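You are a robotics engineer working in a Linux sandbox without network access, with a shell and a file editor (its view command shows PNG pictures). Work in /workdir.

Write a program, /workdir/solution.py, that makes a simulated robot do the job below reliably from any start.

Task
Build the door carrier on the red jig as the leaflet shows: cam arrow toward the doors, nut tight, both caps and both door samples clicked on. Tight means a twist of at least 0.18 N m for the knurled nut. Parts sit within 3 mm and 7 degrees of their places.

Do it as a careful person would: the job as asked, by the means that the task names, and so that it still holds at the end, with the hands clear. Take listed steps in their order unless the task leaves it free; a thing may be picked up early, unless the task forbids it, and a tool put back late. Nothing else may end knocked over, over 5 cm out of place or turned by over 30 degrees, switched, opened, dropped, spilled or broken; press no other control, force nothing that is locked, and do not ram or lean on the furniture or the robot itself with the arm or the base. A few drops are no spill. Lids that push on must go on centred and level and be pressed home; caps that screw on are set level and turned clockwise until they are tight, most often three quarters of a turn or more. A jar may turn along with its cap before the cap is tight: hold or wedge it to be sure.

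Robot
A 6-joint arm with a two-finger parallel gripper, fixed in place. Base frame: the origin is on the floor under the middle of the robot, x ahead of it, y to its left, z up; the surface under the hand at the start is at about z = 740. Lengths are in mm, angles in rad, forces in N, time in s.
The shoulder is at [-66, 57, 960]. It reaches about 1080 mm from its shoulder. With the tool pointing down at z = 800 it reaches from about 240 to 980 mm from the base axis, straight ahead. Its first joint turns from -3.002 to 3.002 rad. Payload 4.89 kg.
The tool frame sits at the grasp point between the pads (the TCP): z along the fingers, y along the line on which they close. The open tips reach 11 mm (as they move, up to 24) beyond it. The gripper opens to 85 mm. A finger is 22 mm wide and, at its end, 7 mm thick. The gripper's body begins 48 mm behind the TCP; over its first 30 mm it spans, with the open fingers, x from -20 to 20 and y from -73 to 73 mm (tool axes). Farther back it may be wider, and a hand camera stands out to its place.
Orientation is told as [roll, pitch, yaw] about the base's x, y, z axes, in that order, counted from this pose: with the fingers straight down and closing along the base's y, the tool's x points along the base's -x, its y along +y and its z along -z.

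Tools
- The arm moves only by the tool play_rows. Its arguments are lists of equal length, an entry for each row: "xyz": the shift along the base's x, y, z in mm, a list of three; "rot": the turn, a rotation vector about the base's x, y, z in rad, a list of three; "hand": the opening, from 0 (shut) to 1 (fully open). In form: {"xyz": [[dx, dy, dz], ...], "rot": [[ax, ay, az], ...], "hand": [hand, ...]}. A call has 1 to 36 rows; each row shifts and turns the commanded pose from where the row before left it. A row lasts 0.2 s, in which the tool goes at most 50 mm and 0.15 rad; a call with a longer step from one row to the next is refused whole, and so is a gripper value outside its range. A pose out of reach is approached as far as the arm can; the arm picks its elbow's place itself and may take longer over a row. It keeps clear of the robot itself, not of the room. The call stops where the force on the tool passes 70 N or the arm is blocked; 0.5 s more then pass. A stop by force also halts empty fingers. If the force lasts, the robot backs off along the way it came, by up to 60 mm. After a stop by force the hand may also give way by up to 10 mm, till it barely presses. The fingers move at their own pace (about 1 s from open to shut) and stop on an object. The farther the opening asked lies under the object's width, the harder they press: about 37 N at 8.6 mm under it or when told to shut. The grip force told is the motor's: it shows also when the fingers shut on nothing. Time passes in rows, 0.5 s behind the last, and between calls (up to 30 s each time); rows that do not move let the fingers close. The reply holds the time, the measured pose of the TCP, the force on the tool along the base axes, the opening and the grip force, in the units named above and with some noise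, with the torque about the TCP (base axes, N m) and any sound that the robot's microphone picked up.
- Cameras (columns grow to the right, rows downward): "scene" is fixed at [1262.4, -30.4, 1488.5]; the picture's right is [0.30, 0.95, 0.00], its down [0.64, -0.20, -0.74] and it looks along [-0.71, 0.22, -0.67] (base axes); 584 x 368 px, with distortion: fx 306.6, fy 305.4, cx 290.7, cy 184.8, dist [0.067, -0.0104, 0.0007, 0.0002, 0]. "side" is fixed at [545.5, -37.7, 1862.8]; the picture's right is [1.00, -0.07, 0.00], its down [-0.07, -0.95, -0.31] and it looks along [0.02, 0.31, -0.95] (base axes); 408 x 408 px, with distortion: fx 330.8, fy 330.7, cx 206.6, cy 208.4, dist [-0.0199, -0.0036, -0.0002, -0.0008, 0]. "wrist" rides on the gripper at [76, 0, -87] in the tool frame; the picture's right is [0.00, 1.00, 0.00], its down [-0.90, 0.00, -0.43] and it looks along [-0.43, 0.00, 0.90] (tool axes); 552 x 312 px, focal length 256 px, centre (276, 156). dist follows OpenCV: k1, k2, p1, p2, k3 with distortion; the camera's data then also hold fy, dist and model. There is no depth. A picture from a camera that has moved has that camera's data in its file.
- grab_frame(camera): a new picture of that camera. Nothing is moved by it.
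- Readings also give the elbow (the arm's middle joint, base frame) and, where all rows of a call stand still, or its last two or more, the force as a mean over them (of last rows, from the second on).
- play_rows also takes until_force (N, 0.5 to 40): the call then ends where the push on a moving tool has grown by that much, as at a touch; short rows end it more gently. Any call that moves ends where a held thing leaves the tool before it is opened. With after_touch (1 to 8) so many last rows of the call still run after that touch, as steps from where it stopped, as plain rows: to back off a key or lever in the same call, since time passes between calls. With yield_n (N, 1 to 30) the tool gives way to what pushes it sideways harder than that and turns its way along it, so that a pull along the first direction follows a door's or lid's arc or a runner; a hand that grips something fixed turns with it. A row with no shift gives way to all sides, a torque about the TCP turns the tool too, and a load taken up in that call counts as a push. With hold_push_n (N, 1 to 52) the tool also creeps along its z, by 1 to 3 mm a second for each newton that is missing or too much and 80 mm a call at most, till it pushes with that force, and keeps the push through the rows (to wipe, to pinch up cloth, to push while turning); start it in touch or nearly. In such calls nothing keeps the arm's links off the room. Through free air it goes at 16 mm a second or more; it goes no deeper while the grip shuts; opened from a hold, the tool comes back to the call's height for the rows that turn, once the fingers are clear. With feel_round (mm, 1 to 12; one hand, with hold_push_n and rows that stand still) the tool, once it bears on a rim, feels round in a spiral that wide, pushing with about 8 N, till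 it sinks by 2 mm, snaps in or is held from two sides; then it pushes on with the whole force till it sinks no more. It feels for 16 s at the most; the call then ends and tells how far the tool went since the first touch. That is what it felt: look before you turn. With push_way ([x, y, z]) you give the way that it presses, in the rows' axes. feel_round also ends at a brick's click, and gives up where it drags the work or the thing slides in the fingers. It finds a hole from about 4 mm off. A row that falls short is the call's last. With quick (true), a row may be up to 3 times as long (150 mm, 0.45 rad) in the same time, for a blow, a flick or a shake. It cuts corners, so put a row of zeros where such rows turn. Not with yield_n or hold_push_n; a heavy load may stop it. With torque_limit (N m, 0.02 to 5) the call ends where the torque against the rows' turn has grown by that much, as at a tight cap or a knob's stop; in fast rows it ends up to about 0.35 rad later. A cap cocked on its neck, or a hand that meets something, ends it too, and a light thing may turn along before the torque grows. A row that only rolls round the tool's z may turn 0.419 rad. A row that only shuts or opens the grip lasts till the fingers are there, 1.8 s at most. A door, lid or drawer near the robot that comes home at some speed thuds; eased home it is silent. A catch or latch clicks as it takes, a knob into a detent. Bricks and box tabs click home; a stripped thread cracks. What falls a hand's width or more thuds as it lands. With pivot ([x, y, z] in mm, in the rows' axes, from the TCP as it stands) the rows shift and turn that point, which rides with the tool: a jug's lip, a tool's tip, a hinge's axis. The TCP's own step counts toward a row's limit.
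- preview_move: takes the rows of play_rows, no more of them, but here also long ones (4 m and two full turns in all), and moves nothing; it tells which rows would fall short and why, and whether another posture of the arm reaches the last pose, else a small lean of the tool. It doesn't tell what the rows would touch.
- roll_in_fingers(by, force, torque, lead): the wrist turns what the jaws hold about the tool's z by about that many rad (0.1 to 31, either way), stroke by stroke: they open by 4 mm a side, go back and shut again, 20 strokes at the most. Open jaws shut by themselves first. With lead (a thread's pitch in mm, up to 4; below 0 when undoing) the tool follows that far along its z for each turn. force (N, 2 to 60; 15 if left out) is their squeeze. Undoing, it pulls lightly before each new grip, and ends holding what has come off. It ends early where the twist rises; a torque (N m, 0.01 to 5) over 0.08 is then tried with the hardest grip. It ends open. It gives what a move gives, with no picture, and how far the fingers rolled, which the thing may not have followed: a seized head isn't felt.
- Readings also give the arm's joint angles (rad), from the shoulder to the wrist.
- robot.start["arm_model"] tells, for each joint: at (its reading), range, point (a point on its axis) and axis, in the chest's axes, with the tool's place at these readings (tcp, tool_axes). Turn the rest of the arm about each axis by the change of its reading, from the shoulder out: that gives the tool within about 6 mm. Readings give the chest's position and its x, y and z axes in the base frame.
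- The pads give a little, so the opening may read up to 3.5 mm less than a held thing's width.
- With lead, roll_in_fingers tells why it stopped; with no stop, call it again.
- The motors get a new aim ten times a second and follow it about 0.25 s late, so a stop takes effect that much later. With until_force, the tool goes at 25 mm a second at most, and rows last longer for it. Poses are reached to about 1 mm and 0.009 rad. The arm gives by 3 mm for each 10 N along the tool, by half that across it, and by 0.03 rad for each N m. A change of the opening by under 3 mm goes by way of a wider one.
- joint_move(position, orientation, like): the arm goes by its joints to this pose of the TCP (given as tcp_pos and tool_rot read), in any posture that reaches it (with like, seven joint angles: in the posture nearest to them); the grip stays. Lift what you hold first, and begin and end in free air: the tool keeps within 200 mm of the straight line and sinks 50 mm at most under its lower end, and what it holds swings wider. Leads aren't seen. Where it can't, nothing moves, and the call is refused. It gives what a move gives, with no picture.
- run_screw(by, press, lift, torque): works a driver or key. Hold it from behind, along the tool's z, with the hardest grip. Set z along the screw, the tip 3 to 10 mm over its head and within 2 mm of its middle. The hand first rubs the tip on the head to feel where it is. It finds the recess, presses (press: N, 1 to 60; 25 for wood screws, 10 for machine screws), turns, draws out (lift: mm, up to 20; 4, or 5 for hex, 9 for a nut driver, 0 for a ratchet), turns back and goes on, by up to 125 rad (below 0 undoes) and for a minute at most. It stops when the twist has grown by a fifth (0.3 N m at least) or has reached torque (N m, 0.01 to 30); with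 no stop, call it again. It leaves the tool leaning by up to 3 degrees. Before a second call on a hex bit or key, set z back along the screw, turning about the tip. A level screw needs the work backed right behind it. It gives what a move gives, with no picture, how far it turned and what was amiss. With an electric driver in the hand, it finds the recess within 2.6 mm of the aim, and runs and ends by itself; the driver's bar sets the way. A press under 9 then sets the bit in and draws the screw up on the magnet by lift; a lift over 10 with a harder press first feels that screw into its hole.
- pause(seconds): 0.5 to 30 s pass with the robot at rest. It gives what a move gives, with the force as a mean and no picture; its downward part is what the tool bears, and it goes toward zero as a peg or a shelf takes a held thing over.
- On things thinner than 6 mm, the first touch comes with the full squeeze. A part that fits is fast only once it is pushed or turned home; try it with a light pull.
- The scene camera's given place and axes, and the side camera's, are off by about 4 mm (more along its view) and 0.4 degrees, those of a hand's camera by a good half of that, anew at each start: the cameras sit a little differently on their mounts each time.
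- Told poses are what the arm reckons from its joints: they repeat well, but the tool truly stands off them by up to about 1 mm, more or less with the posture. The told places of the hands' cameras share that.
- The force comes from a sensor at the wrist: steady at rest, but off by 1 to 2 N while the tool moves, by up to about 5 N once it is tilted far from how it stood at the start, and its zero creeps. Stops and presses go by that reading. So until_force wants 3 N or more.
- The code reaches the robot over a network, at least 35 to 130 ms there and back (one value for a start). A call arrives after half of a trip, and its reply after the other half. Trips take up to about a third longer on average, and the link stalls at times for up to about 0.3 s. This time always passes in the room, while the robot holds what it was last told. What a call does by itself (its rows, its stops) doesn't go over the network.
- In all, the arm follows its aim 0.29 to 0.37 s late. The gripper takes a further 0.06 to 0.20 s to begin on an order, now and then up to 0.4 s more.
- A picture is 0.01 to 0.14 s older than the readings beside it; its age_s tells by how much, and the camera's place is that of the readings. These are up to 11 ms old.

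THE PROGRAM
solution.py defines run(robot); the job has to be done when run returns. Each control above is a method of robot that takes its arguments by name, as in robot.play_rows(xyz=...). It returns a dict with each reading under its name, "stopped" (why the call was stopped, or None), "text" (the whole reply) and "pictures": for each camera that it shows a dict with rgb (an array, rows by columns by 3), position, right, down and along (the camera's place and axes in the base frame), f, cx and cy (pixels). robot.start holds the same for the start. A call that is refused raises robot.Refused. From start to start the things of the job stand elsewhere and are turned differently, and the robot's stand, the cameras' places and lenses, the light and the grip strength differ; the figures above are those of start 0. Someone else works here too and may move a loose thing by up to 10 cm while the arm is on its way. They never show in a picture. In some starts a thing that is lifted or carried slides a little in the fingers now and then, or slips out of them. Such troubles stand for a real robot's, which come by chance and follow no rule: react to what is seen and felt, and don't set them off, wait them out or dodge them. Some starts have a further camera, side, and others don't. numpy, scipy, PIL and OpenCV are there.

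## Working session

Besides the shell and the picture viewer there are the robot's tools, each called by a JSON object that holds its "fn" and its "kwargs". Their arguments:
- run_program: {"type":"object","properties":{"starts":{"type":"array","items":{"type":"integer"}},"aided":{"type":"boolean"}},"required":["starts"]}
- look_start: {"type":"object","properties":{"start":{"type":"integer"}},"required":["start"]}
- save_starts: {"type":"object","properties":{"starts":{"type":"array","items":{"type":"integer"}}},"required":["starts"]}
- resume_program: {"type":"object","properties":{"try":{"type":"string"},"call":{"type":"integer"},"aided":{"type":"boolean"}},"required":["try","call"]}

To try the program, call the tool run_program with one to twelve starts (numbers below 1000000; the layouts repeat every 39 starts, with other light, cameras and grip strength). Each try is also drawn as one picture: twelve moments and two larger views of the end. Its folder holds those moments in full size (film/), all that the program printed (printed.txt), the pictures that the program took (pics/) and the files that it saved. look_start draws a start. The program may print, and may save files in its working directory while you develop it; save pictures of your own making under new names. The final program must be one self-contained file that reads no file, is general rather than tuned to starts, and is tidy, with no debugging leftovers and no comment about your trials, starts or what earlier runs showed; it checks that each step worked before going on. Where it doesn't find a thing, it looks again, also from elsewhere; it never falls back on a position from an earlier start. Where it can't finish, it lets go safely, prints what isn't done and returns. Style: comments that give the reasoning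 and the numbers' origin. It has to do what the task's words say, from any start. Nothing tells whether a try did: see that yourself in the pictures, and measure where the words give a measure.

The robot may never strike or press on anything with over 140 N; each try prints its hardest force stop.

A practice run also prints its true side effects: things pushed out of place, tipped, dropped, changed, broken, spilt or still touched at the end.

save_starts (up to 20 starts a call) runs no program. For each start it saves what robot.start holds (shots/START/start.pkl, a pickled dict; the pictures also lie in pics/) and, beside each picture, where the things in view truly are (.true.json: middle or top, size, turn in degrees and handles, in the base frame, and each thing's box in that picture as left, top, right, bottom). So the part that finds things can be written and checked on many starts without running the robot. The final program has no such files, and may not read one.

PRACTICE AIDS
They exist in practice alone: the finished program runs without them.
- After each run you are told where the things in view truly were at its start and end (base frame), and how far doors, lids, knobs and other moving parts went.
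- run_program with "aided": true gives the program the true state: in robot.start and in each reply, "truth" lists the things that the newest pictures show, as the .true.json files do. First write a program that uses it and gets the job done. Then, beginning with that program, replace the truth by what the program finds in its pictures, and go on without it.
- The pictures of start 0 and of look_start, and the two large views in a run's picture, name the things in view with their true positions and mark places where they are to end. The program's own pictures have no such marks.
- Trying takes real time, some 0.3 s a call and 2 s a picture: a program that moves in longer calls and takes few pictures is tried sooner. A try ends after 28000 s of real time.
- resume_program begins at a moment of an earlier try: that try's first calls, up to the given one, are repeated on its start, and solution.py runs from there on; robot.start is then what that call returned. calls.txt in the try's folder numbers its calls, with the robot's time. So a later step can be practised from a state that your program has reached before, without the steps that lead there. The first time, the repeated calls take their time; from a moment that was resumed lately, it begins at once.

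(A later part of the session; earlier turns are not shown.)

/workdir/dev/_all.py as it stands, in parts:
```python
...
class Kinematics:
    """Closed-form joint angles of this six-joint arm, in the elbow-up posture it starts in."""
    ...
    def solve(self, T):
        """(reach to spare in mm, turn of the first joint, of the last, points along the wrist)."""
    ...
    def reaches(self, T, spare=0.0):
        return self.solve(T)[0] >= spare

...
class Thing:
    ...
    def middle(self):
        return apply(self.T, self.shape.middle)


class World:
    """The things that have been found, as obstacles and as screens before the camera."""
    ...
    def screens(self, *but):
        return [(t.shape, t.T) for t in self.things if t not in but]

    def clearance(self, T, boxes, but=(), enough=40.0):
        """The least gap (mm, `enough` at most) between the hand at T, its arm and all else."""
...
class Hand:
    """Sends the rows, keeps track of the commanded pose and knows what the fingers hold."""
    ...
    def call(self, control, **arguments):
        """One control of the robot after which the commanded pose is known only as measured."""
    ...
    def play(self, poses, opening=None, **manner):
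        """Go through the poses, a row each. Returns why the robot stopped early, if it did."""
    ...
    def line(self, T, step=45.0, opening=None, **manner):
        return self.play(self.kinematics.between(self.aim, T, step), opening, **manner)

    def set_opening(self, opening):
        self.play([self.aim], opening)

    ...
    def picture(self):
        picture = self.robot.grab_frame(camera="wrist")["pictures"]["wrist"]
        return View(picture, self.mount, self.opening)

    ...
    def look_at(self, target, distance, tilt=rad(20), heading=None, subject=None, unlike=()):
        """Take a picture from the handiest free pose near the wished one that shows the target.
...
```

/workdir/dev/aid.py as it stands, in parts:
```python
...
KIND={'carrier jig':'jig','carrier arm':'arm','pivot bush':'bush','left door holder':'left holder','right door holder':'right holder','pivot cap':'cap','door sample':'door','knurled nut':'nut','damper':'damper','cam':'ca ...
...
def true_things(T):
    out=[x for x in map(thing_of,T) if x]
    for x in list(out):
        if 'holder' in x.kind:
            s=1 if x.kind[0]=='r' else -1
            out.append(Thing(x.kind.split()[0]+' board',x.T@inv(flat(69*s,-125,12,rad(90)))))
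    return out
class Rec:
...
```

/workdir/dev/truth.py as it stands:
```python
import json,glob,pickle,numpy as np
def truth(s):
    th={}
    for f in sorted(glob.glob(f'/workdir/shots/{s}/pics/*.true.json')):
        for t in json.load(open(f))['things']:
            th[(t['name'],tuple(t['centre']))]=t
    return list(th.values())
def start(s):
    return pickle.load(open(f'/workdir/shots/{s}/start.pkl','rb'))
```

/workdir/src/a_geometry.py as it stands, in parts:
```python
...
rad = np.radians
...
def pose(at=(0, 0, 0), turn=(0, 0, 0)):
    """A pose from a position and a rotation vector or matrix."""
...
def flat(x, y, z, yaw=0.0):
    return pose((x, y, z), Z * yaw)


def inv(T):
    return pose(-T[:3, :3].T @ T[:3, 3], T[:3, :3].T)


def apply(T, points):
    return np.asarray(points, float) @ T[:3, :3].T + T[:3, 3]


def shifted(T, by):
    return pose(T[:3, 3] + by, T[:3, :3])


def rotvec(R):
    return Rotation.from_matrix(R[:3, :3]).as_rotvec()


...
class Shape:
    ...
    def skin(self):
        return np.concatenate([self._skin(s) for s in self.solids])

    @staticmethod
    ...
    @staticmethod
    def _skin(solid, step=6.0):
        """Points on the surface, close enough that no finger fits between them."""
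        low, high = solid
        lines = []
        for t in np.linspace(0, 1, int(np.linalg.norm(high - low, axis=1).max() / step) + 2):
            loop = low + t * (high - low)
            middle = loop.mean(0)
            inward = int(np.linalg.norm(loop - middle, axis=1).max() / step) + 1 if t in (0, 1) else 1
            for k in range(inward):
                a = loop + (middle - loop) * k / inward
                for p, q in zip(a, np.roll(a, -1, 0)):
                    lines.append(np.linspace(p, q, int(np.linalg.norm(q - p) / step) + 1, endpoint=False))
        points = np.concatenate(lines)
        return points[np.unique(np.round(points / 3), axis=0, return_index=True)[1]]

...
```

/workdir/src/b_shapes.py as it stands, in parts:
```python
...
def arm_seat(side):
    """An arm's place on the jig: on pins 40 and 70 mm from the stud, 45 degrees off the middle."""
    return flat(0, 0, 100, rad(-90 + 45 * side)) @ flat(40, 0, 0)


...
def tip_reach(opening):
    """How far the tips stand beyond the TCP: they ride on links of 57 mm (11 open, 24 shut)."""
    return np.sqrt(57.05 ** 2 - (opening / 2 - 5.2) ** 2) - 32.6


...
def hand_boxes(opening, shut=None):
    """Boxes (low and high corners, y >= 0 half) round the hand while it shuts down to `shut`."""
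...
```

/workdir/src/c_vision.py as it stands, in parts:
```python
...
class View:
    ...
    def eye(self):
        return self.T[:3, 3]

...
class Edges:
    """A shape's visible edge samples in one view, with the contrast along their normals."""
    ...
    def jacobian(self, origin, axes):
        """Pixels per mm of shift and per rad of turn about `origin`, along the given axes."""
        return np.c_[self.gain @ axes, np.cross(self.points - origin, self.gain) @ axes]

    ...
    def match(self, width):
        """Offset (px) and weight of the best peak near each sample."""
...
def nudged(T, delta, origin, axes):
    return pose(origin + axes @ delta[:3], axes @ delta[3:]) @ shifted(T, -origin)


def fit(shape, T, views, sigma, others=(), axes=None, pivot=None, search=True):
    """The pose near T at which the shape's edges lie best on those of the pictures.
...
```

View /workdir/v/l1.png

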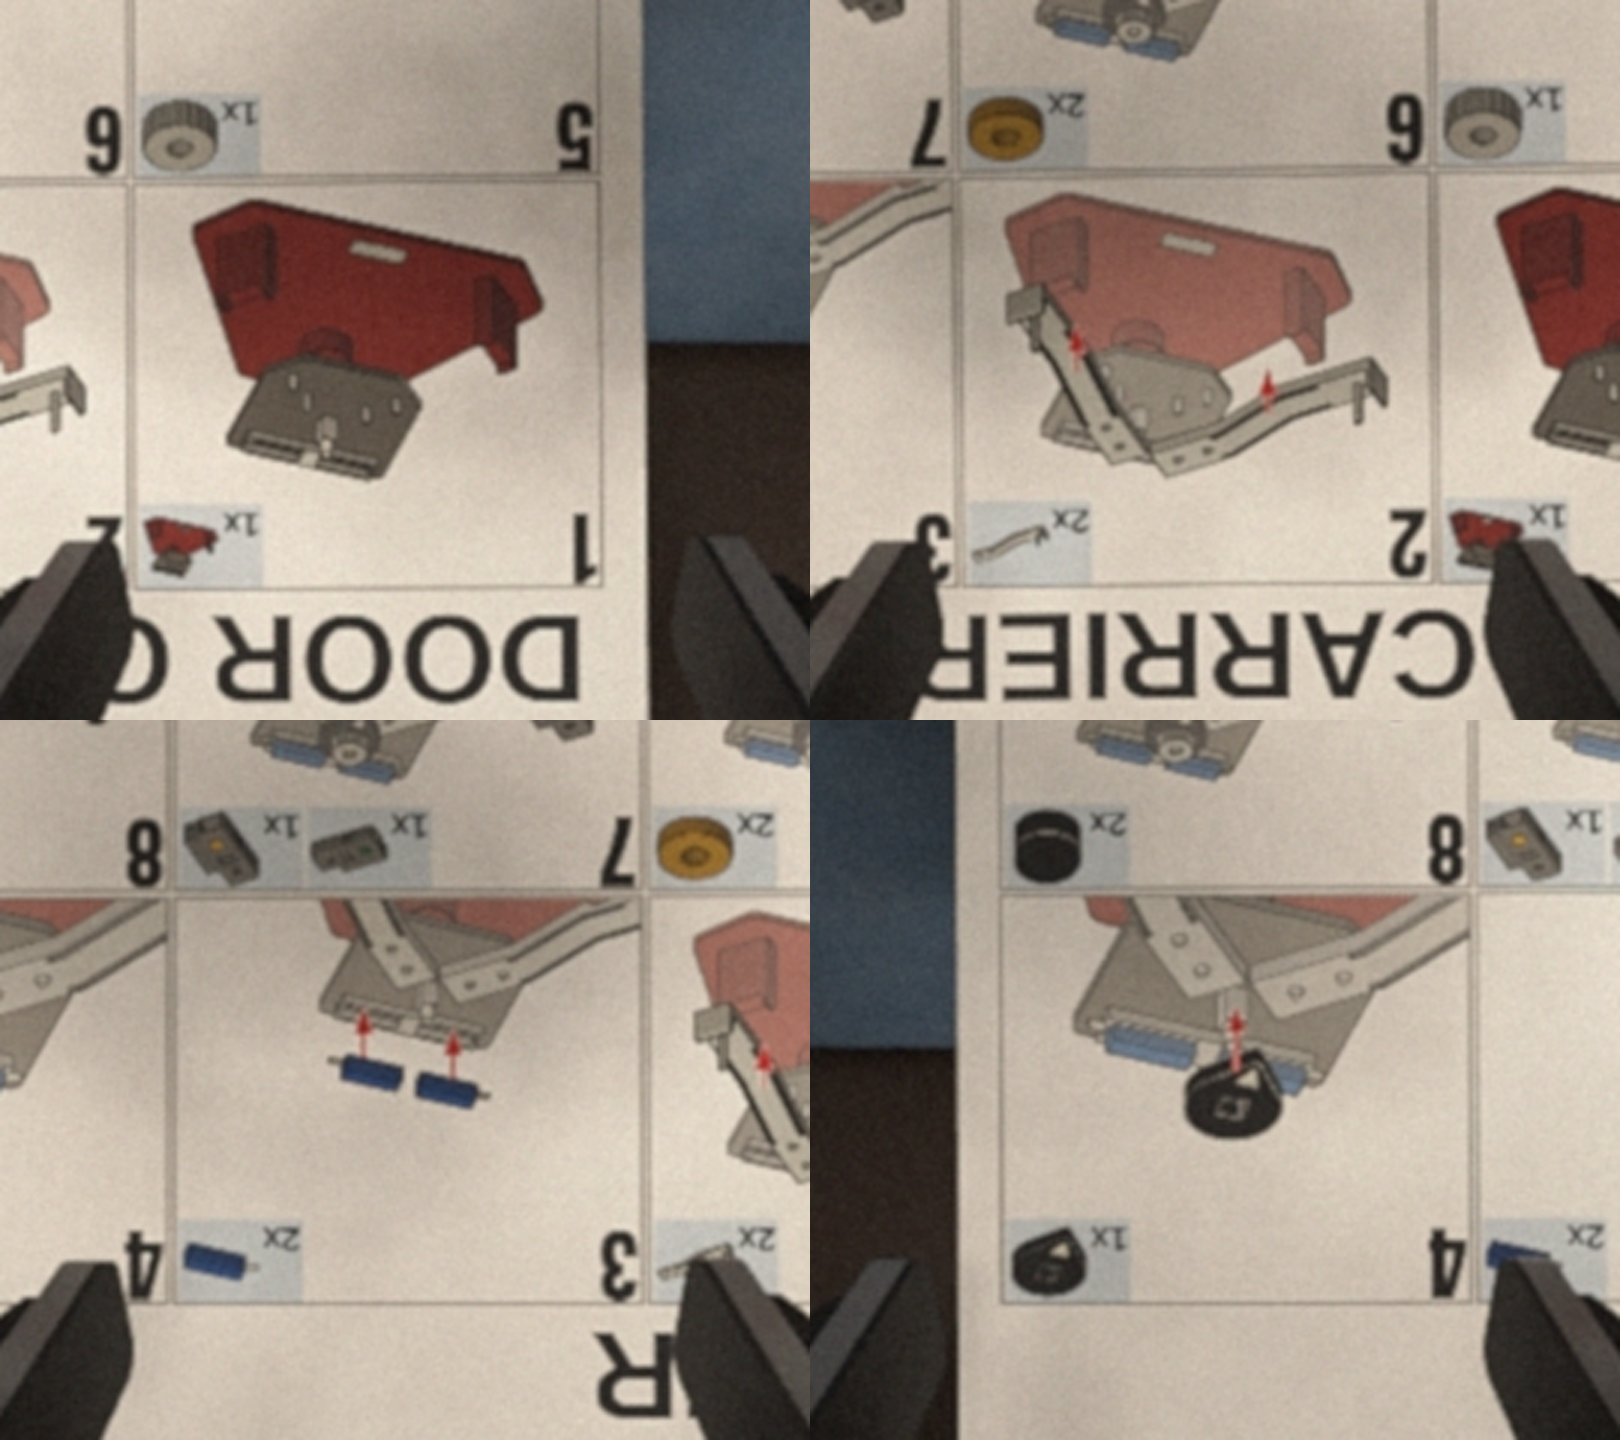

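```bash
cd /workdir; python -c "
import cv2
for n in ['l0','l1','l2','l3','m0','m1']:
    print(n,cv2.imread(f'v/{n}.png').shape)
"; ls runs/003_start0 runs/003_start0/pics | head -60; cat runs/006_start7/printed.txt | head -70
```

```text
l0 (780, 1380, 3)
l1 (1440, 1620, 3)
l2 (1440, 1620, 3)
l3 (1440, 1620, 3)
m0 (1472, 1752, 3)
m1 (1472, 1752, 3)
runs/003_start0:
calls.txt
film
film.png
pics
printed.txt
solution.py

runs/003_start0/pics:
000_scene.json
000_scene.png
000_side.json
000_side.png
000_wrist.json
000_wrist.png
003_wrist.json
003_wrist.png
006_wrist.json
006_wrist.png
008_wrist.json
008_wrist.png
010_wrist.json
010_wrist.png
012_wrist.json
012_wrist.png
015_wrist.json
015_wrist.png
017_wrist.json
017_wrist.png
019_wrist.json
019_wrist.png
021_wrist.json
021_wrist.png
024_wrist.json
024_wrist.png
026_wrist.json
026_wrist.png
028_wrist.json
028_wrist.png
030_wrist.json
030_wrist.png
031_wrist.json
031_wrist.png
[ 584.737 -198.488 1302.89 ]
1 85.3 8.6 0.1
0.55 47.3 10.3 0.0
0.25 21.3 12.6 0.1
0 0.0 14.0 32.6
1 84.8 19.3 0.0
0.55 46.8 20.8 0.1
0.25 20.8 22.3 0.1
0 0.0 23.7 35.4
[0, 0, 0] [559.7 251.1 800.5] [-0.001, -0.002, 0.001] [0.1, 0.0, 0.2] 32.2
[0, 0, 0] [559.7 251.1 800.5] [-0.001, -0.002, 0.001] [0.3, 0.0, 0.0] 33.1
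[0.3, 0, 0] [559.7 251.1 800.5] [-0.001, -0.002, 0.001] [0.2, 0.0, 0.1] 34.0
[0.3, 0, 0] [559.7 251.1 800.5] [-0.001, -0.002, 0.001] [0.5, -0.1, 0.4] 34.9
[0, 0.3, 0] [559.7 251.1 800.5] [-0.001, -0.002, 0.001] [0.4, 0.0, 0.2] 35.7
[0, 0.3, 0] [559.7 251.1 800.5] [-0.001, -0.002, 0.001] [0.5, 0.1, 0.1] 36.6
[0, 0, -0.3] [559.7 251.1 800.5] [-0.001, -0.002, 0.001] [0.2, 0.0, 0.3] 37.5
[0, 0, -0.3] [559.8 251.1 799.5] [-0.001, -0.002, 0.001] [0.2, 0.1, 0.6] 38.4
[-5, 0, 0] [555.4 251.2 799.6] [-0.001, -0.002, 0.001] [0.5, 0.0, 0.0] 39.2
[0, 0, 0] [555.4 251.2 799.5] [-0.001, -0.002, 0.001] [0.6, -0.1, 0.1] 40.1
[5, 0, 0] [560.  251.4 799.4] [-0.001, -0.002, 0.001] [0.4, 0.1, 0.1] 41.0
[0, 0, 0] [560.  251.4 799.5] [-0.001, -0.002, 0.001] [0.4, 0.0, 0.2] 41.9
0 0.0 [559.5 249.9 764. ] [0.9, -0.4, 0.6] stopped in row 11: the force on the tool changed by as much as was asked; the commanded pose now lies on the row's line, as far along as the tool got 46.3
    [559.5 249.9 764. ] [0.7, 0.0, 0.5]
    [559.5 249.9 763.9] [0.2, -0.4, 2.9]
0.25 20.8 [560.5 251.  764.1] [0.0, -0.1, 0.7] stopped in row 11: the force on the tool changed by as much as was asked; the commanded pose now lies on the row's line, as far along as the tool got 54.4
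    [560.4 251.  764.1] [0.1, 0.1, 0.4]
    [560.5 251.  764. ] [-0.5, -0.2, 2.3]
0.5 42.9 [560.4 250.  762. ] [0.5, 0.0, 0.7] stopped in row 11: the force on the tool changed by as much as was asked; the commanded pose now lies on the row's line, as far along as the tool got 62.6
    [560.3 250.  762. ] [0.3, 0.1, 0.7]
    [560.4 250.  761.9] [0.2, -0.2, 3.1]
0.75 64.0 [560.5 251.  776.6] [0.0, -1.1, 2.3] stopped in row 3: the force on the tool changed by as much as was asked; the commanded pose now lies on the row's line, as far along as the tool got 69.2
    [560.2 250.3 776.5] [0.3, 0.2, 2.8]
    [560.3 250.6 776.4] [-0.5, -0.2, 4.9]
1 85.3 [560.1 249.9 769.7] [0.2, -0.6, 1.1] stopped in row 7: the force on the tool changed by as much as was asked; the commanded pose now lies on the row's line, as far along as the tool got 76.6
    [560.1 249.9 769.8] [0.0, -0.5, 1.3]
    [560.2 249.8 769.6] [0.2, -0.8, 2.7]
time: 79.8
tcp_pos: [559.7, 249.9, 778.7]
tool_rot: [-0.002, -0.002, 0.002]
contact_force: [0.3, 0.1, 0.1]
moment: [-0.02, 0.05, -0.02]
opening: 84.8
finger_force: 0.1
joint angles: [0.222, 0.503, 0.0, 1.988, 2.492, 1.573, 0.22]
elbow: [258.1, 52.0, 1333.0]
joints allow a turn about the tool's z of: [2.793, -3.142]
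chest position: [0.1, 0.1, 959.9]
chest axes: [[1.0, 0.0, 0.0], [0.0, 1.0, 0.0], [0.0, 0.0, 1.0]]
{'stopped': None, 'text': 'would fall short: row 1 (row 1: joint 3 at its end (1 is at the shoulder); short by 209.0 mm and 0.0 rad; no clear posture reaches the last pose from here)', 'would fall short': 'row 1 (row 1: joint 3 at its end (1 is at the shoulder); short by 209.0 mm and 0.0 rad; no clear posture reaches the last pose from here)', 'pictures': {}}
```

```bash
cd /workdir/dev; cat dims.py; python -c "
from truth import *
for s in range(39):
    T=truth(s); st=start(s)
    j=[t for t in T if t['name']=='carrier jig'][0]
    print(s,j['centre'],j['yaw'],j['foot_top_z'],st['chest position'],st['tcp_pos'],st['tool_rot'],list(st['pictures']),sum(t['tilt'] not in (0,90) for t in T),len(T))
"
```

```text
"""fit dimensions of parametric shapes, poses and the mount to many views"""
from lib import *
def bundle(build,P,free,groups,mount,fitmount=False,iters=8,psig=(3,3,1,0.003,0.003,.05),viewsig=0.4,widths=None):
    """groups: list of [T,views]"""
    P=dict(P)
    for it in range(iters):
        w=max(1.0,3*.75**it) if widths is None else widths[it]
        sh=build(P);dP=[]
        for k in free:
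            for eps in (1e-3,-1e-3):
                s2=build({**P,k:P[k]+eps})
                if len(s2.points)==len(sh.points): break
            dP.append((s2.points-sh.points)/eps if len(s2.points)==len(sh.points) else 0*sh.points)
        nv=sum(len(g[1]) for g in groups);n=len(free)+6+6*len(groups)+3*nv
        A=[];b=[];W=[];iv=0
        for gi,(T,views) in enumerate(groups):
            for v in views:
                e=Edges(v,sh,T,(),w*2+2);iv+=1
                if not e.count: continue
                off,wt=e.match(w);J=np.zeros((e.count,n))
                for j,d in enumerate(dP): J[:,j]=((d[e.index]@T[:3,:3].T)*e.gain).sum(1)
                o=len(free);J[:,o:o+6]=-e.jacobian(v.eye,v.T[:3,:3])
                J[:,o+6+6*gi:o+12+6*gi]=e.jacobian(T[:3,3],np.eye(3))
                o2=o+6+6*len(groups)+3*(iv-1);J[:,o2:o2+3]=e.gain
                A.append(J);b.append(off);W.append(wt)
        A=np.concatenate(A);b=np.concatenate(b);W=np.concatenate(W)
        sig=np.r_[[1.5]*len(free),np.array([2,2,2,.005,.005,.005])*(1 if fitmount else 1e-4),list(psig)*len(groups),[viewsig]*(3*nv)]+1e-7
        As=A*sig;x=np.linalg.solve((As.T*W)@As+np.eye(n),As.T@(W*b))*sig
        for j,k in enumerate(free): P[k]+=x[j]
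        o=len(free);mount[:]=mount@pose(x[o:o+3],x[o+3:o+6])
        for gi,g in enumerate(groups): g[0]=nudged(g[0],x[o+6+6*gi:o+12+6*gi],g[0][:3,3],np.eye(3))
        # per-view offsets are folded into the told poses
        iv=0
        for T,views in groups:
            for v in views:
                o2=o+6+6*len(groups)+3*iv;iv+=1
                if it==iters-3: v.told=shifted(v.told,-x[o2:o2+3]);v.off=-x[o2:o2+3]
        if it==iters-3: viewsig=0.05
    print('rms',np.sqrt((W*b*b).sum()/W.sum()),'score',W.mean());print({k:round(float(P[k]),2) for k in free})
    print('mount',mount[:3,3],np.degrees(rotvec(mount)))
    for g in groups: print('pose',g[0][:3,3],np.degrees(rotvec(g[0])))
    return P
0 [587.0, 389.0, 809.0] -45.0 [740.0, 879.0] [0.0, -0.1, 960.0] [171.5, 575.4, 1108.1] [0.0, 0.0, 0.0] ['scene', 'wrist', 'side'] 2 16
1 [555.0, 528.0, 809.0] -45.0 [740.0, 879.0] [0.1, -0.2, 960.1] [220.3, 440.2, 1023.5] [0.0, 0.002, 0.003] ['scene', 'wrist', 'side'] 0 16
2 [626.0, 463.0, 809.0] -134.0 [740.0, 879.0] [-0.1, -0.1, 960.0] [470.2, 257.5, 1024.7] [0.0, 0.0, 0.0] ['scene', 'wrist', 'side'] 3 15
3 [552.0, 425.0, 809.0] -45.0 [740.0, 879.0] [0.0, -0.1, 960.0] [533.5, 170.7, 1035.7] [0.0, 0.002, 0.0] ['scene', 'wrist', 'side'] 2 16
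4 [574.0, 401.0, 809.0] 47.0 [740.0, 879.0] [-0.0, 0.1, 960.1] [308.0, 406.6, 1102.5] [0.002, 0.0, -0.002] ['scene', 'wrist', 'side'] 1 16
5 [459.0, 379.0, 809.0] -122.0 [740.0, 879.0] [0.0, -0.0, 960.0] [555.5, -73.7, 1094.5] [0.0, 0.0, 0.002] ['scene', 'wrist', 'side'] 0 15
6 [552.0, 425.0, 809.0] -45.0 [740.0, 879.0] [-0.1, -0.0, 959.9] [202.3, 601.3, 1058.5] [0.0, 0.0, 0.0] ['scene', 'wrist', 'side'] 0 16
7 [729.0, 460.0, 809.0] -45.0 [740.0, 879.0] [0.1, 0.1, 959.9] [490.0, 304.2, 1096.4] [0.0, 0.0, 0.0] ['scene', 'wrist', 'side'] 0 15
8 [552.0, 425.0, 809.0] -45.0 [740.0, 879.0] [-0.0, -0.1, 959.9] [587.6, 184.4, 1020.0] [0.0, 0.0, 0.0] ['scene', 'wrist', 'side'] 0 16
9 [587.0, 460.0, 809.0] -45.0 [740.0, 879.0] [-0.0, -0.0, 959.9] [301.3, 475.5, 1059.5] [0.0, 0.0, 0.0] ['scene', 'wrist', 'side'] 0 16
10 [579.0, 363.0, 809.0] 129.0 [740.0, 879.0] [0.1, -0.0, 959.9] [322.1, 464.5, 1048.6] [0.0, 0.0, -0.002] ['scene', 'wrist', 'side'] 1 16
11 [568.0, 572.0, 809.0] 131.0 [740.0, 879.0] [0.1, -0.1, 960.0] [310.7, 524.4, 1106.5] [0.0, 0.0, 0.0] ['scene', 'wrist', 'side'] 0 16
12 [729.0, 460.0, 809.0] -45.0 [740.0, 879.0] [0.2, 0.1, 959.9] [221.3, 402.1, 1084.1] [0.002, 0.0, 0.0] ['scene', 'wrist', 'side'] 1 15
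13 [552.0, 425.0, 809.0] -45.0 [740.0, 879.0] [-0.3, -0.1, 960.2] [475.3, 305.3, 1021.8] [0.0, 0.003, 0.001] ['scene', 'wrist', 'side'] 1 16
14 [587.0, 460.0, 809.0] -45.0 [740.0, 879.0] [-0.1, 0.0, 960.0] [565.6, 5.0, 1062.6] [0.0, 0.0, 0.0] ['scene', 'wrist', 'side'] 1 16
15 [446.0, 406.0, 809.0] -45.0 [740.0, 879.0] [-0.2, -0.0, 960.0] [88.6, 533.8, 1042.2] [0.0, 0.0, 0.0] ['scene', 'wrist', 'side'] 1 16
16 [838.0, 4.0, 809.0] 93.0 [740.0, 879.0] [0.1, -0.0, 960.1] [438.7, 472.8, 1015.2] [0.0, 0.0, 0.0] ['scene', 'wrist', 'side'] 0 16
17 [552.0, 495.0, 809.0] -45.0 [740.0, 879.0] [0.0, -0.2, 960.1] [248.5, 534.3, 1109.0] [0.0, 0.0, 0.0] ['scene', 'wrist', 'side'] 0 16
18 [658.0, 531.0, 809.0] -45.0 [740.0, 879.0] [-0.2, -0.1, 959.8] [283.8, 442.1, 1037.9] [-0.002, 0.0, 0.0] ['scene', 'wrist', 'side'] 0 16
19 [623.0, 458.0, 809.0] -123.0 [740.0, 879.0] [0.2, -0.0, 959.8] [380.2, 303.7, 1056.8] [0.0, 0.0, 0.0] ['scene', 'wrist', 'side'] 1 15
20 [478.0, 486.0, 809.0] -56.0 [740.0, 879.0] [0.1, 0.2, 960.0] [96.5, 521.8, 1084.2] [0.0, 0.0, 0.0] ['scene', 'wrist', 'side'] 1 16
21 [622.0, 354.0, 809.0] -45.0 [740.0, 879.0] [0.1, 0.1, 959.9] [421.3, 310.6, 1059.6] [0.002, 0.0, 0.002] ['scene', 'wrist', 'side'] 0 16
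22 [693.0, 495.0, 809.0] -45.0 [740.0, 879.0] [-0.1, -0.0, 960.1] [114.7, 503.8, 1063.7] [0.0, 0.0, 0.0] ['scene', 'wrist', 'side'] 0 15
23 [552.0, 566.0, 809.0] -45.0 [740.0, 879.0] [0.1, -0.2, 959.9] [303.3, 509.6, 1032.2] [0.0, 0.0, 0.002] ['scene', 'wrist', 'side'] 0 16
24 [693.0, 495.0, 809.0] -45.0 [740.0, 879.0] [0.1, -0.1, 959.9] [213.8, 501.1, 1091.2] [0.0, 0.0, 0.0] ['scene', 'wrist', 'side'] 1 16
25 [587.0, 389.0, 809.0] -45.0 [740.0, 879.0] [-0.0, -0.1, 960.1] [559.9, -4.8, 1040.8] [-0.002, 0.002, -0.002] ['scene', 'wrist', 'side'] 1 16
26 [481.0, 495.0, 809.0] -45.0 [740.0, 879.0] [-0.2, -0.0, 960.0] [176.8, 504.2, 1011.5] [-0.002, 0.0, 0.0] ['scene', 'wrist', 'side'] 0 16
27 [622.0, 425.0, 809.0] -45.0 [740.0, 879.0] [-0.1, 0.2, 960.1] [632.3, -119.8, 1026.4] [0.0, 0.0, 0.0] ['scene', 'wrist', 'side'] 1 16
28 [740.0, -240.0, 809.0] -90.0 [740.0, 879.0] [-0.0, -0.2, 959.8] [625.1, 9.4, 1041.1] [0.0, 0.0, 0.0] ['scene', 'wrist', 'side'] 0 16
29 [623.0, 425.0, 809.0] -45.0 [740.0, 879.0] [0.1, 0.2, 960.2] [426.3, 329.2, 1067.0] [0.0, 0.0, 0.0] ['scene', 'wrist', 'side'] 0 16
30 [552.0, 566.0, 809.0] -45.0 [740.0, 879.0] [0.0, 0.0, 959.9] [384.1, 380.9, 1071.2] [0.0, -0.002, 0.0] ['scene', 'wrist', 'side'] 2 15
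31 [552.0, 566.0, 809.0] -45.0 [740.0, 879.0] [-0.1, 0.2, 959.9] [476.8, 311.4, 1016.2] [0.0, 0.002, 0.0] ['scene', 'wrist', 'side'] 1 16
32 [658.0, 389.0, 809.0] -45.0 [740.0, 879.0] [-0.0, 0.0, 960.1] [559.8, 263.7, 1044.6] [0.0, 0.0, 0.0] ['scene', 'wrist', 'side'] 2 16
33 [542.0, 417.0, 809.0] -59.0 [740.0, 879.0] [0.0, -0.0, 959.9] [136.1, 516.0, 1034.2] [-0.001, 0.002, -0.002] ['scene', 'wrist', 'side'] 1 16
34 [743.0, 543.0, 809.0] 137.0 [740.0, 879.0] [0.0, 0.1, 960.0] [439.8, -79.3, 1009.7] [-0.002, -0.002, 0.004] ['scene', 'wrist', 'side'] 2 15
35 [729.0, 460.0, 809.0] -45.0 [740.0, 879.0] [-0.1, 0.1, 959.9] [152.1, 484.6, 1032.9] [-0.002, 0.002, 0.0] ['scene', 'wrist', 'side'] 1 16
36 [693.0, 495.0, 809.0] -45.0 [740.0, 879.0] [0.1, 0.0, 960.1] [448.9, 254.6, 1016.4] [0.0, 0.0, 0.0] ['scene', 'wrist', 'side'] 0 15
37 [552.0, 495.0, 809.0] -45.0 [740.0, 879.0] [-0.1, -0.1, 960.1] [185.4, 568.5, 1097.1] [0.0, 0.0, 0.0] ['scene', 'wrist', 'side'] 0 16
38 [552.0, 495.0, 809.0] -45.0 [740.0, 879.0] [-0.0, 0.0, 960.1] [164.4, 452.1, 1027.0] [0.002, 0.0, 0.002] ['scene', 'wrist', 'side'] 0 16
```

```bash
cd /workdir; python - <<'E'
import re
p='src/c_vision.py';s=open(p).read()
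s+='''

def calibrate(shape, T, views, mount):
    """Correct the hand camera's mount (in place) on a shape seen from several sides.

    Returns the shape's pose. Each view may be off by a little on its own, as the arm's
    reckoning differs with its posture.
    """
    # how far off the mount (3 mm, 0.3 degrees), the level shape and the single views may be
    sigma = np.r_[[2.5] * 3, [0.005] * 3, 8, 8, 3, 0.001, 0.001, 0.05, [0.3] * (3 * len(views))]
    moved = np.zeros(len(sigma))
    for width in (4, 3, 2.5, 2, 1.5, 1.2, 1, 1):
        normal, pull = np.eye(len(sigma)), -moved / sigma
        for k, view in enumerate(views):
            own = slice(12 + 3 * k, 15 + 3 * k)
            edges = Edges(view, shape, shifted(T, moved[own]), (), 2 * width + 2)
            if edges.count:
                offset, weight = edges.match(width)
                J = np.zeros((edges.count, len(sigma)))
                J[:, :6] = -edges.jacobian(view.eye, view.T[:3, :3])
                J[:, 6:12], J[:, own] = edges.jacobian(T[:3, 3], np.eye(3)), edges.gain
                J *= sigma
                normal, pull = normal + (J.T * weight) @ J, pull + J.T @ (weight * offset)
        step = np.linalg.solve(normal, pull) * sigma
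        mount[:] = mount @ pose(step[:3], step[3:6])
        T, moved = nudged(T, step[6:12], T[:3, 3], np.eye(3)), moved + step
    return T
'''
open(p,'w').write(s)
p='src/a_geometry.py';s=open(p).read()
s=s.replace('''        return np.concatenate([self._skin(s) for s in self.solids])
''','''        """Points on the surface, close enough that no finger fits between them."""
        step = 4.0 if self.radius < 60 else 6.0 if self.radius < 240 else 14.0
        return np.concatenate([self._skin(s, step) for s in self.solids])
''').replace('''    def _skin(solid, step=6.0):
        """Points on the surface, close enough that no finger fits between them."""
''','''    def _skin(solid, step):
''').replace("np.round(points / 3)","np.round(points * 1.5 / step)")
open(p,'w').write(s)
E
cat > dev/exp1.py <<'E'
from aid import *
def P(*a): print(*a,flush=True)
def dp(A,B):
    return np.r_[A[:3,3]-B[:3,3],np.degrees(rotvec(A[:3,:3]@B[:3,:3].T))]
def tool_at(point,closing,approach,width):
    return pose(np.asarray(point,float)-approach*tip_reach(width),np.array([np.cross(closing,approach),closing,approach]).T)
GR={'arm':((62,0,-14),Y,36),'damper':((0,0,10),Y,14),'cam':((0,0,2),Y,55),'nut':((0,0,2.5),Y,33.6),'bush':((0,0,1.5),Y,26),
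    'left holder':((32,6.5,5),Y,44.8),'right holder':((32,-6.5,5),Y,44.8),'cap':((0,0,3),Y,20),'door':((0,16.5,78),X,25)}
ENTRY={'arm':17,'damper':9,'cam':26,'nut':14,'bush':46,'left holder':38,'right holder':38,'cap':11,'door':28}
def pivot(s): return arm_seat(s)@flat(182,0,-9.5)
def holder_seat(s): return pivot(s)@flat(0,0,8,rad(-90*s))
def run(robot):
    robot=Rec(robot)
    K=Kinematics(robot.start);W=World(K);W.things=true_things(robot.start['truth']);H=Hand(robot,W)
    jig=W.all('jig')[0]
    az=np.arctan2(jig.T[1,3],jig.T[0,3])
    if not W.all('leaflet'): W.things.append(Thing('leaflet',flat(*(jig.middle[:2]+190*np.array([np.cos(rad(45)),np.sin(rad(45))])),740,rad(-45))))
    views=[]
    c=apply(jig.T,(0,-20,100))
    for k,(h,d) in enumerate([(-135,230),(-45,170),(45,230),(135,170)]):
        views.append(H.look_at(c,d,rad(25),az+rad(h),jig));P('view',dp(H.T,H.aim))
    jig.T=calibrate(jig.shape,jig.T,views,H.mount)
    P('mount',H.mount[:3,3],np.degrees(rotvec(H.mount)),'jig',jig.T[:3,3],np.degrees(rotvec(jig.T)))
    def settle(T):
        for k in range(4):
            e=dp(T,H.T);P('   settle',e)
            if np.abs(e[:2]).max()<.2 and abs(e[2])<.6 and np.abs(e[3:]).max()<.15: break
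            a=pose(H.aim[:3,3]+e[:3],pose(turn=rad(e[3:]))[:3,:3]@H.aim[:3,:3])
            H.play([shifted(a,Z*3),a])
    def build(t,seat,way=-Z):
        kind=t.kind;p,cl,w=GR[kind];P('==',kind,H.reply['time'])
        opts=[]
        rnd=kind in('nut','bush','cap')
        for a in (np.arange(0,360,15) if rnd else (0,180)):
            G=tool_at(p,flat(0,0,0,rad(a))[:3,:3]@cl,-Z,w)
            for b in ((0,180) if rnd else (0,)):
                S=seat@flat(0,0,0,rad(b-a)) if rnd else seat
                A,B=t.T@G,jig.T@S@G
                g=min(W.clearance(A,hand_boxes(w+14,w),[t]),6),min(W.clearance(B,hand_boxes(w+8,w),[t]),6)
                if K.reaches(shifted(A,Z*60)) and K.reaches(shifted(B,Z*60)): opts.append((-sum(g)+.2*abs(K.solve(A)[2])+.2*abs(K.solve(B)[2]),len(opts),G,S,g))
        _,_,G,S,g=min(opts);P('gaps',g)
        H.go(shifted(t.T@G,Z*60),w+14);v=[H.picture()]
        f=fit(t.shape,t.T,v,[1.5,1.5,.5,0,0,0 if rnd else .03],W.screens(t));P('fit',dp(f.T,t.T),f.score);t.T=f.T
        H.line(shifted(t.T@G,Z*3));settle(shifted(t.T@G,Z*3));H.line(shifted(H.aim,-Z*3));v.append(H.picture())
        f=fit(t.shape,t.T,v,[1,1,1,0,0,0 if rnd else .02],W.screens(t));P('fit2',dp(f.T,t.T),f.score);t.T=f.T
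        H.set_opening(max(0,w-12));P('closed',H.opening,H.reply['finger_force'],H.force,dp(H.T,H.aim))
        v=[H.picture()]
        f=fit(t.shape,t.T,v,[1,1,.3,0,0,0 if rnd else .02],W.screens(t),axes=H.T[:3,:3]);t.T=f.T
        H.held,H.grip=t,inv(H.T)@t.T;P('grip',dp(H.grip,inv(G)),f.score)
        H.line(shifted(H.aim,Z*50));P('lifted',H.force,H.reply['moment'],H.opening)
        d=(jig.T@S)[:3,:3]@way
        goal=lambda back: shifted(jig.T@S@inv(H.grip),-d*back)
        H.go(goal(ENTRY[kind]+25));v=[H.picture()]
        f=fit(t.shape,t.T,v,[1,.2,1,0,.03,0],axes=H.T[:3,:3]);P('inhand',dp(inv(H.T)@f.T,H.grip),f.score)
        f=fit(jig.shape,jig.T,v,[1,1,.3,0,0,.002],W.screens(jig),pivot=S[:3,3]);P('jig',dp(f.T@S,jig.T@S),f.score,f.count);jig.T=f.T
        H.line(goal(ENTRY[kind]+3));settle(goal(ENTRY[kind]+3));H.picture()
        if kind=='door':
            H.line(shifted(H.aim,d*(ENTRY[kind]+6)),2,until_force=10)
        else:
            H.line(shifted(H.aim,d*(ENTRY[kind]+5)),2,until_force=7)
        P('in',dp(H.T,goal(0)),H.force,H.reply['moment'],H.reply['stopped'],H.reply['text'].split('\n')[0][:150],[k for k in H.reply if 'sound' in k])
        H.picture()
        if kind in('cap','door'):
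            for k in range(3):
                H.line(shifted(H.aim,d*3),.5,until_force=12)
                P('push',dp(H.T,goal(0)),H.force,H.reply['stopped'],[(k,H.reply[k]) for k in H.reply if 'sound' in k or 'heard' in k])
                if 'click' in H.reply['text']: P(H.reply['text']);break
        if kind=='nut':
            for k in range(2):
                r=H.call('roll_in_fingers',by=20,force=15,torque=.25,lead=1.5);P(r['text']);P(dp(H.T,goal(0)))
                if 'twist' in r['text']: break
        H.held=None;H.set_opening(w+8);H.line(shifted(H.aim,Z*50))
        t.T=jig.T@S;v=[H.picture()]
        f=fit(t.shape,t.T,v,[1,1,1.5,.01,.01,.02],W.screens(t));P('after',dp(f.T,t.T),f.score);t.built=True
        tr=[x for x in robot.grab_frame(camera='scene')['truth'] if KIND.get(x['name'])==kind]
        if tr:
            x=min(tr,key=lambda x:np.linalg.norm(x['centre']-t.middle));P('truth',apply(inv(jig.T),x['centre']),apply(S,t.shape.middle),x['yaw'],x['tilt'])
    def nxt(k): return [t for t in W.all(k) if not t.built][0]
    for s in (1,-1): build(nxt('arm'),arm_seat(s))
    for s in (1,-1): build(nxt('damper'),flat(33*s,44.7,100,rad(90-90*s)))
    build(nxt('cam'),flat(0,0,112.5,rad(-90)))
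    build(nxt('nut'),flat(0,0,124.5))
    for s in (1,-1): build(nxt('bush'),pivot(s))
    for s,k in ((1,'right holder'),(-1,'left holder')): build(nxt(k),holder_seat(s))
    for s in (1,-1): build(nxt('cap'),pivot(s)@flat(0,0,35))
    for s in (1,-1): build(nxt('door'),holder_seat(s)@flat(61.2+24.5,0,11.5-86.5,rad(90)),Y)
E
cat > solution.py <<'E'
import sys; sys.path.insert(0,'/workdir/dev')
from exp1 import run
E
cd dev; python -c "
from exp1 import *
from truth import *
for k,s in SHAPES.items(): print(k,len(s.skin),round(s.radius))
for s in (1,6,8,9):
  print(s,[(t['name'][-6:],t['centre'],t['yaw']) for t in start(s).get('truth',truth(s))])
"
```

```text
jig 8931 193
left board 7434 202
right board 7434 202
leaflet 3136 264
arm 1147 117
left holder 1236 48
right holder 1236 48
door 1564 82
damper 360 34
cam 833 35
nut 336 18
bush 232 14
cap 268 12
1 [('er jig', [555.0, 528.0, 809.0], -45.0), ('er arm', [345.0, 628.0, 791.0], -135.0), ('damper', [195.0, 799.0, 749.0], 77.0), ('t bush', [334.0, 683.0, 756.0], 116.0), ('holder', [188.0, 690.0, 765.0], 135.0), ('er arm', [685.0, 289.0, 791.0], -135.0), ('damper', [939.0, 213.0, 749.0], 69.0), ('t bush', [813.0, 502.0, 744.0], 33.0), ('holder', [746.0, 132.0, 765.0], 135.0), ('cam', [214.0, 609.0, 758.0], 134.0), ('ot cap', [441.0, 742.0, 759.0], 25.0), ('sample', [345.0, 815.0, 802.0], -135.0), ('ot cap', [639.0, 335.0, 747.0], -133.0), ('sample', [872.0, 288.0, 802.0], 45.0), ('ed nut', [573.0, 267.0, 747.0], -54.0), (' board', [315.0, 711.0, 762.0], -45.0)]
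6 [('er jig', [552.0, 425.0, 809.0], -45.0), ('er arm', [312.0, 504.0, 791.0], -133.0), ('damper', [116.0, 674.0, 749.0], 111.0), ('t bush', [217.0, 770.0, 744.0], 122.0), ('holder', [153.0, 561.0, 765.0], 137.0), ('er arm', [659.0, 198.0, 791.0], -138.0), ('damper', [519.0, 93.0, 749.0], 155.0), ('t bush', [739.0, 301.0, 756.0], -157.0), ('holder', [711.0, 38.0, 765.0], 132.0), ('cam', [402.0, 668.0, 758.0], -48.0), ('ot cap', [410.0, 363.0, 747.0], 81.0), ('sample', [306.0, 691.0, 802.0], -133.0), ('ot cap', [633.0, 79.0, 759.0], -103.0), ('sample', [846.0, 187.0, 802.0], 42.0), ('ed nut', [821.0, 13.0, 747.0], -38.0), (' board', [279.0, 586.0, 762.0], -43.0)]
8 [('er jig', [552.0, 425.0, 809.0], -45.0), ('er arm', [318.0, 516.0, 791.0], -136.0), ('damper', [115.0, 654.0, 749.0], -2.0), ('t bush', [286.0, 793.0, 744.0], -151.0), ('holder', [162.0, 580.0, 765.0], 134.0), ('er arm', [633.0, 183.0, 791.0], -136.0), ('damper', [727.0, -41.0, 749.0], -77.0), ('t bush', [820.0, 331.0, 744.0], -11.0), ('holder', [692.0, 25.0, 765.0], 134.0), ('cam', [190.0, 779.0, 746.0], -159.0), ('ot cap', [378.0, 762.0, 747.0], 40.0), ('sample', [320.0, 703.0, 802.0], -136.0), ('ot cap', [792.0, 267.0, 759.0], 32.0), ('sample', [820.0, 179.0, 802.0], 44.0), ('ed nut', [591.0, 55.0, 759.0], -44.0), (' board', [715.0, 151.0, 762.0], -46.0)]
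9 [('er jig', [587.0, 460.0, 809.0], -45.0), ('er arm', [349.0, 538.0, 791.0], -134.0), ('damper', [459.0, 314.0, 749.0], -90.0), ('t bush', [91.0, 636.0, 744.0], 6.0), ('holder', [191.0, 596.0, 765.0], 136.0), ('er arm', [685.0, 218.0, 791.0], -135.0), ('damper', [640.0, 37.0, 749.0], -67.0), ('t bush', [970.0, 133.0, 744.0], -62.0), ('holder', [746.0, 61.0, 765.0], 135.0), ('cam', [557.0, 811.0, 746.0], 92.0), ('ot cap', [363.0, 419.0, 747.0], 116.0), ('sample', [345.0, 725.0, 802.0], -134.0), ('ot cap', [813.0, 409.0, 747.0], 141.0), ('sample', [872.0, 217.0, 802.0], 45.0), ('ed nut', [837.0, 30.0, 747.0], -23.0), (' board', [317.0, 620.0, 762.0], -44.0)]
```

{"fn": "run_program", "kwargs": {"starts": [6], "aided": true}}

```text
start 6: the program crashed; ended at 148 s after 124 calls; force stops 0; side effects: dc cam is still touched; picture: runs/007_start6/film.png
truly, at the start (base frame, mm): carrier jig middle [552.0, 425.0, 809.0], turned -45.0 degrees; carrier arm middle [312.0, 504.0, 791.0], turned -133.0 degrees; damper middle [116.0, 674.0, 749.0], turned 111.0 degrees; pivot bush middle [217.0, 770.0, 744.0], turned 122.0 degrees; left door holder middle [153.0, 561.0, 765.0], turned 137.0 degrees; carrier arm middle [659.0, 198.0, 791.0], turned -138.0 degrees; damper middle [519.0, 93.0, 749.0], turned 155.0 degrees; pivot bush middle [739.0, 301.0, 756.0], turned -157.0 degrees; right door holder middle [711.0, 38.0, 765.0], turned 132.0 degrees; cam middle [402.0, 668.0, 758.0], turned -48.0 degrees; pivot cap middle [410.0, 363.0, 747.0], turned 81.0 degrees; door sample middle [306.0, 691.0, 802.0], turned -133.0 degrees; pivot cap middle [633.0, 79.0, 759.0], turned -103.0 degrees; door sample middle [846.0, 187.0, 802.0], turned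 42.0 degrees; knurled nut middle [821.0, 13.0, 747.0], turned -38.0 degrees; parts board middle [279.0, 586.0, 762.0], turned -43.0 degrees
truly, at the end (base frame, mm): carrier jig middle [552.0, 425.0, 809.0], turned -45.0 degrees; carrier arm middle [587.0, 328.0, 847.0], turned -90.0 degrees; damper middle [645.0, 464.0, 853.0], turned -45.0 degrees; pivot bush middle [217.0, 770.0, 744.0], turned 122.0 degrees; left door holder middle [153.0, 561.0, 765.0], turned 137.0 degrees; carrier arm middle [455.0, 459.0, 847.0], turned 180.0 degrees; damper middle [590.0, 519.0, 849.0], turned 136.0 degrees; pivot bush middle [739.0, 301.0, 756.0], turned -157.0 degrees; right door holder middle [711.0, 38.0, 765.0], turned 132.0 degrees; cam middle [401.0, 669.0, 808.0], turned -48.0 degrees; pivot cap middle [410.0, 363.0, 747.0], turned 81.0 degrees; door sample middle [306.0, 691.0, 802.0], turned -133.0 degrees; pivot cap middle [633.0, 79.0, 759.0], turned -103.0 degrees; door sample middle [846.0, 187.0, 802.0], turned 42.0 degrees; knurled nut middle [821.0, 13.0, 747.0], turned -38.0 degrees; parts board middle [279.0, 586.0, 762.0], turned -43.0 degrees
115.05] [ 39.5  44.7 109.5] -45.0 11
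== damper 105.3
gaps (6, np.float64(1.6000000000000298))
fit [-0.01 -0.13 -0.27  0.    0.   -0.38] 0.6246455671602213
   settle [-0.62 -0.17  0.15  0.05 -0.15  0.12]
   settle [ 0.48  0.13 -0.15  0.02  0.44  0.12]
   settle [-0.62 -0.17 -0.05  0.05 -0.15  0.12]
   settle [ 0.18 -0.17 -0.15  0.05 -0.15 -0.4 ]
fit2 [ 0.37 -0.16 -1.93  0.    0.    0.02] 0.6245105079907713
closed 14.0 36.0 [ 0.4 -0.2  1. ] [ 0.58  0.67 -0.65 -0.23  0.18 -0.07]
grip [-0.45  0.15  1.05 -0.11 -0.12  0.37] 0.5981914330843402
lifted [ 0.4 -0.6 -0.3] [0.1, 0.05, -0.01] 14.0
inhand [-0.83  0.02  0.39 -0.   -0.98 -0.  ] 0.6081247983932684
jig [-0.2  -0.45 -0.1   0.   -0.    0.15] 0.6203689595708488 380
   settle [-0.19 -0.96  0.34  0.14  0.04  0.21]
   settle [-0.29  0.24  0.54  0.14  0.04  0.21]
   settle [ 0.51  0.24 -0.26  0.14  0.04 -0.31]
   settle [-0.69 -0.06  0.04 -0.38 -0.01  0.21]
in [-0.32  0.05 -0.04 -0.06 -0.12  0.31] [ 0.  -0.8  4.4] [0.09, 0.04, -0.02] None time: 132.2 []
after [-0.35  0.05 -0.57  0.13 -0.02 -0.09] 0.6763674050116946
truth [-39.43  43.98 111.13] [-39.5  44.7 109.5] 136.0 0
== cam 135.0
gaps (np.float64(2.4999999999999503), np.float64(1.6507351178534648))
fit [-0.91  0.19  0.02  0.    0.    0.06] 0.7479216393193012
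   settle [-0.14  0.07  0.73  0.02  0.32  0.23]
   settle [ 0.06  0.17  0.03 -0.02 -0.32 -0.28]
   settle [ 0.16 -0.03  0.13 -0.03  0.2   0.29]
   settle [-0.54  0.07 -0.67  0.03 -0.29 -0.22]
fit2 [-0.02  0.07 -0.75  0.    0.    0.03] 0.6904303513570011
closed 55.2 35.6 [ 1.  -0.2  0.6] [ 0.22  0.46 -0.05  0.03 -0.12 -0.25]
grip [ 0.41  0.6   0.91 -0.12  0.17 -0.13] 0.6959106726382184
lifted [ 0.2 -0.2 -0.5] [0.03, 0.03, 0.01] 55.2
Traceback (most recent call last):
  File "/workdir/dev/exp1.py", line 81, in run
    build(nxt('cam'),flat(0,0,112.5,rad(-90)))
    ~~~~~^^^^^^^^^^^^^^^^^^^^^^^^^^^^^^^^^^^^^
  File "/workdir/dev/exp1.py", line 53, in build
    H.go(goal(ENTRY[kind]+25));v=[H.picture()]
    ~~~~^^^^^^^^^^^^^^^^^^^^^^
  File "/workdir/dev/_all.py", line 802, in go
    for corner in self.route(goal, opening):
                  ~~~~~~~~~~^^^^^^^^^^^^^^^
  File "/workdir/dev/_all.py", line 797, in route
    raise Trouble("no free way for the hand")
lib.Trouble: no free way for the hand
```

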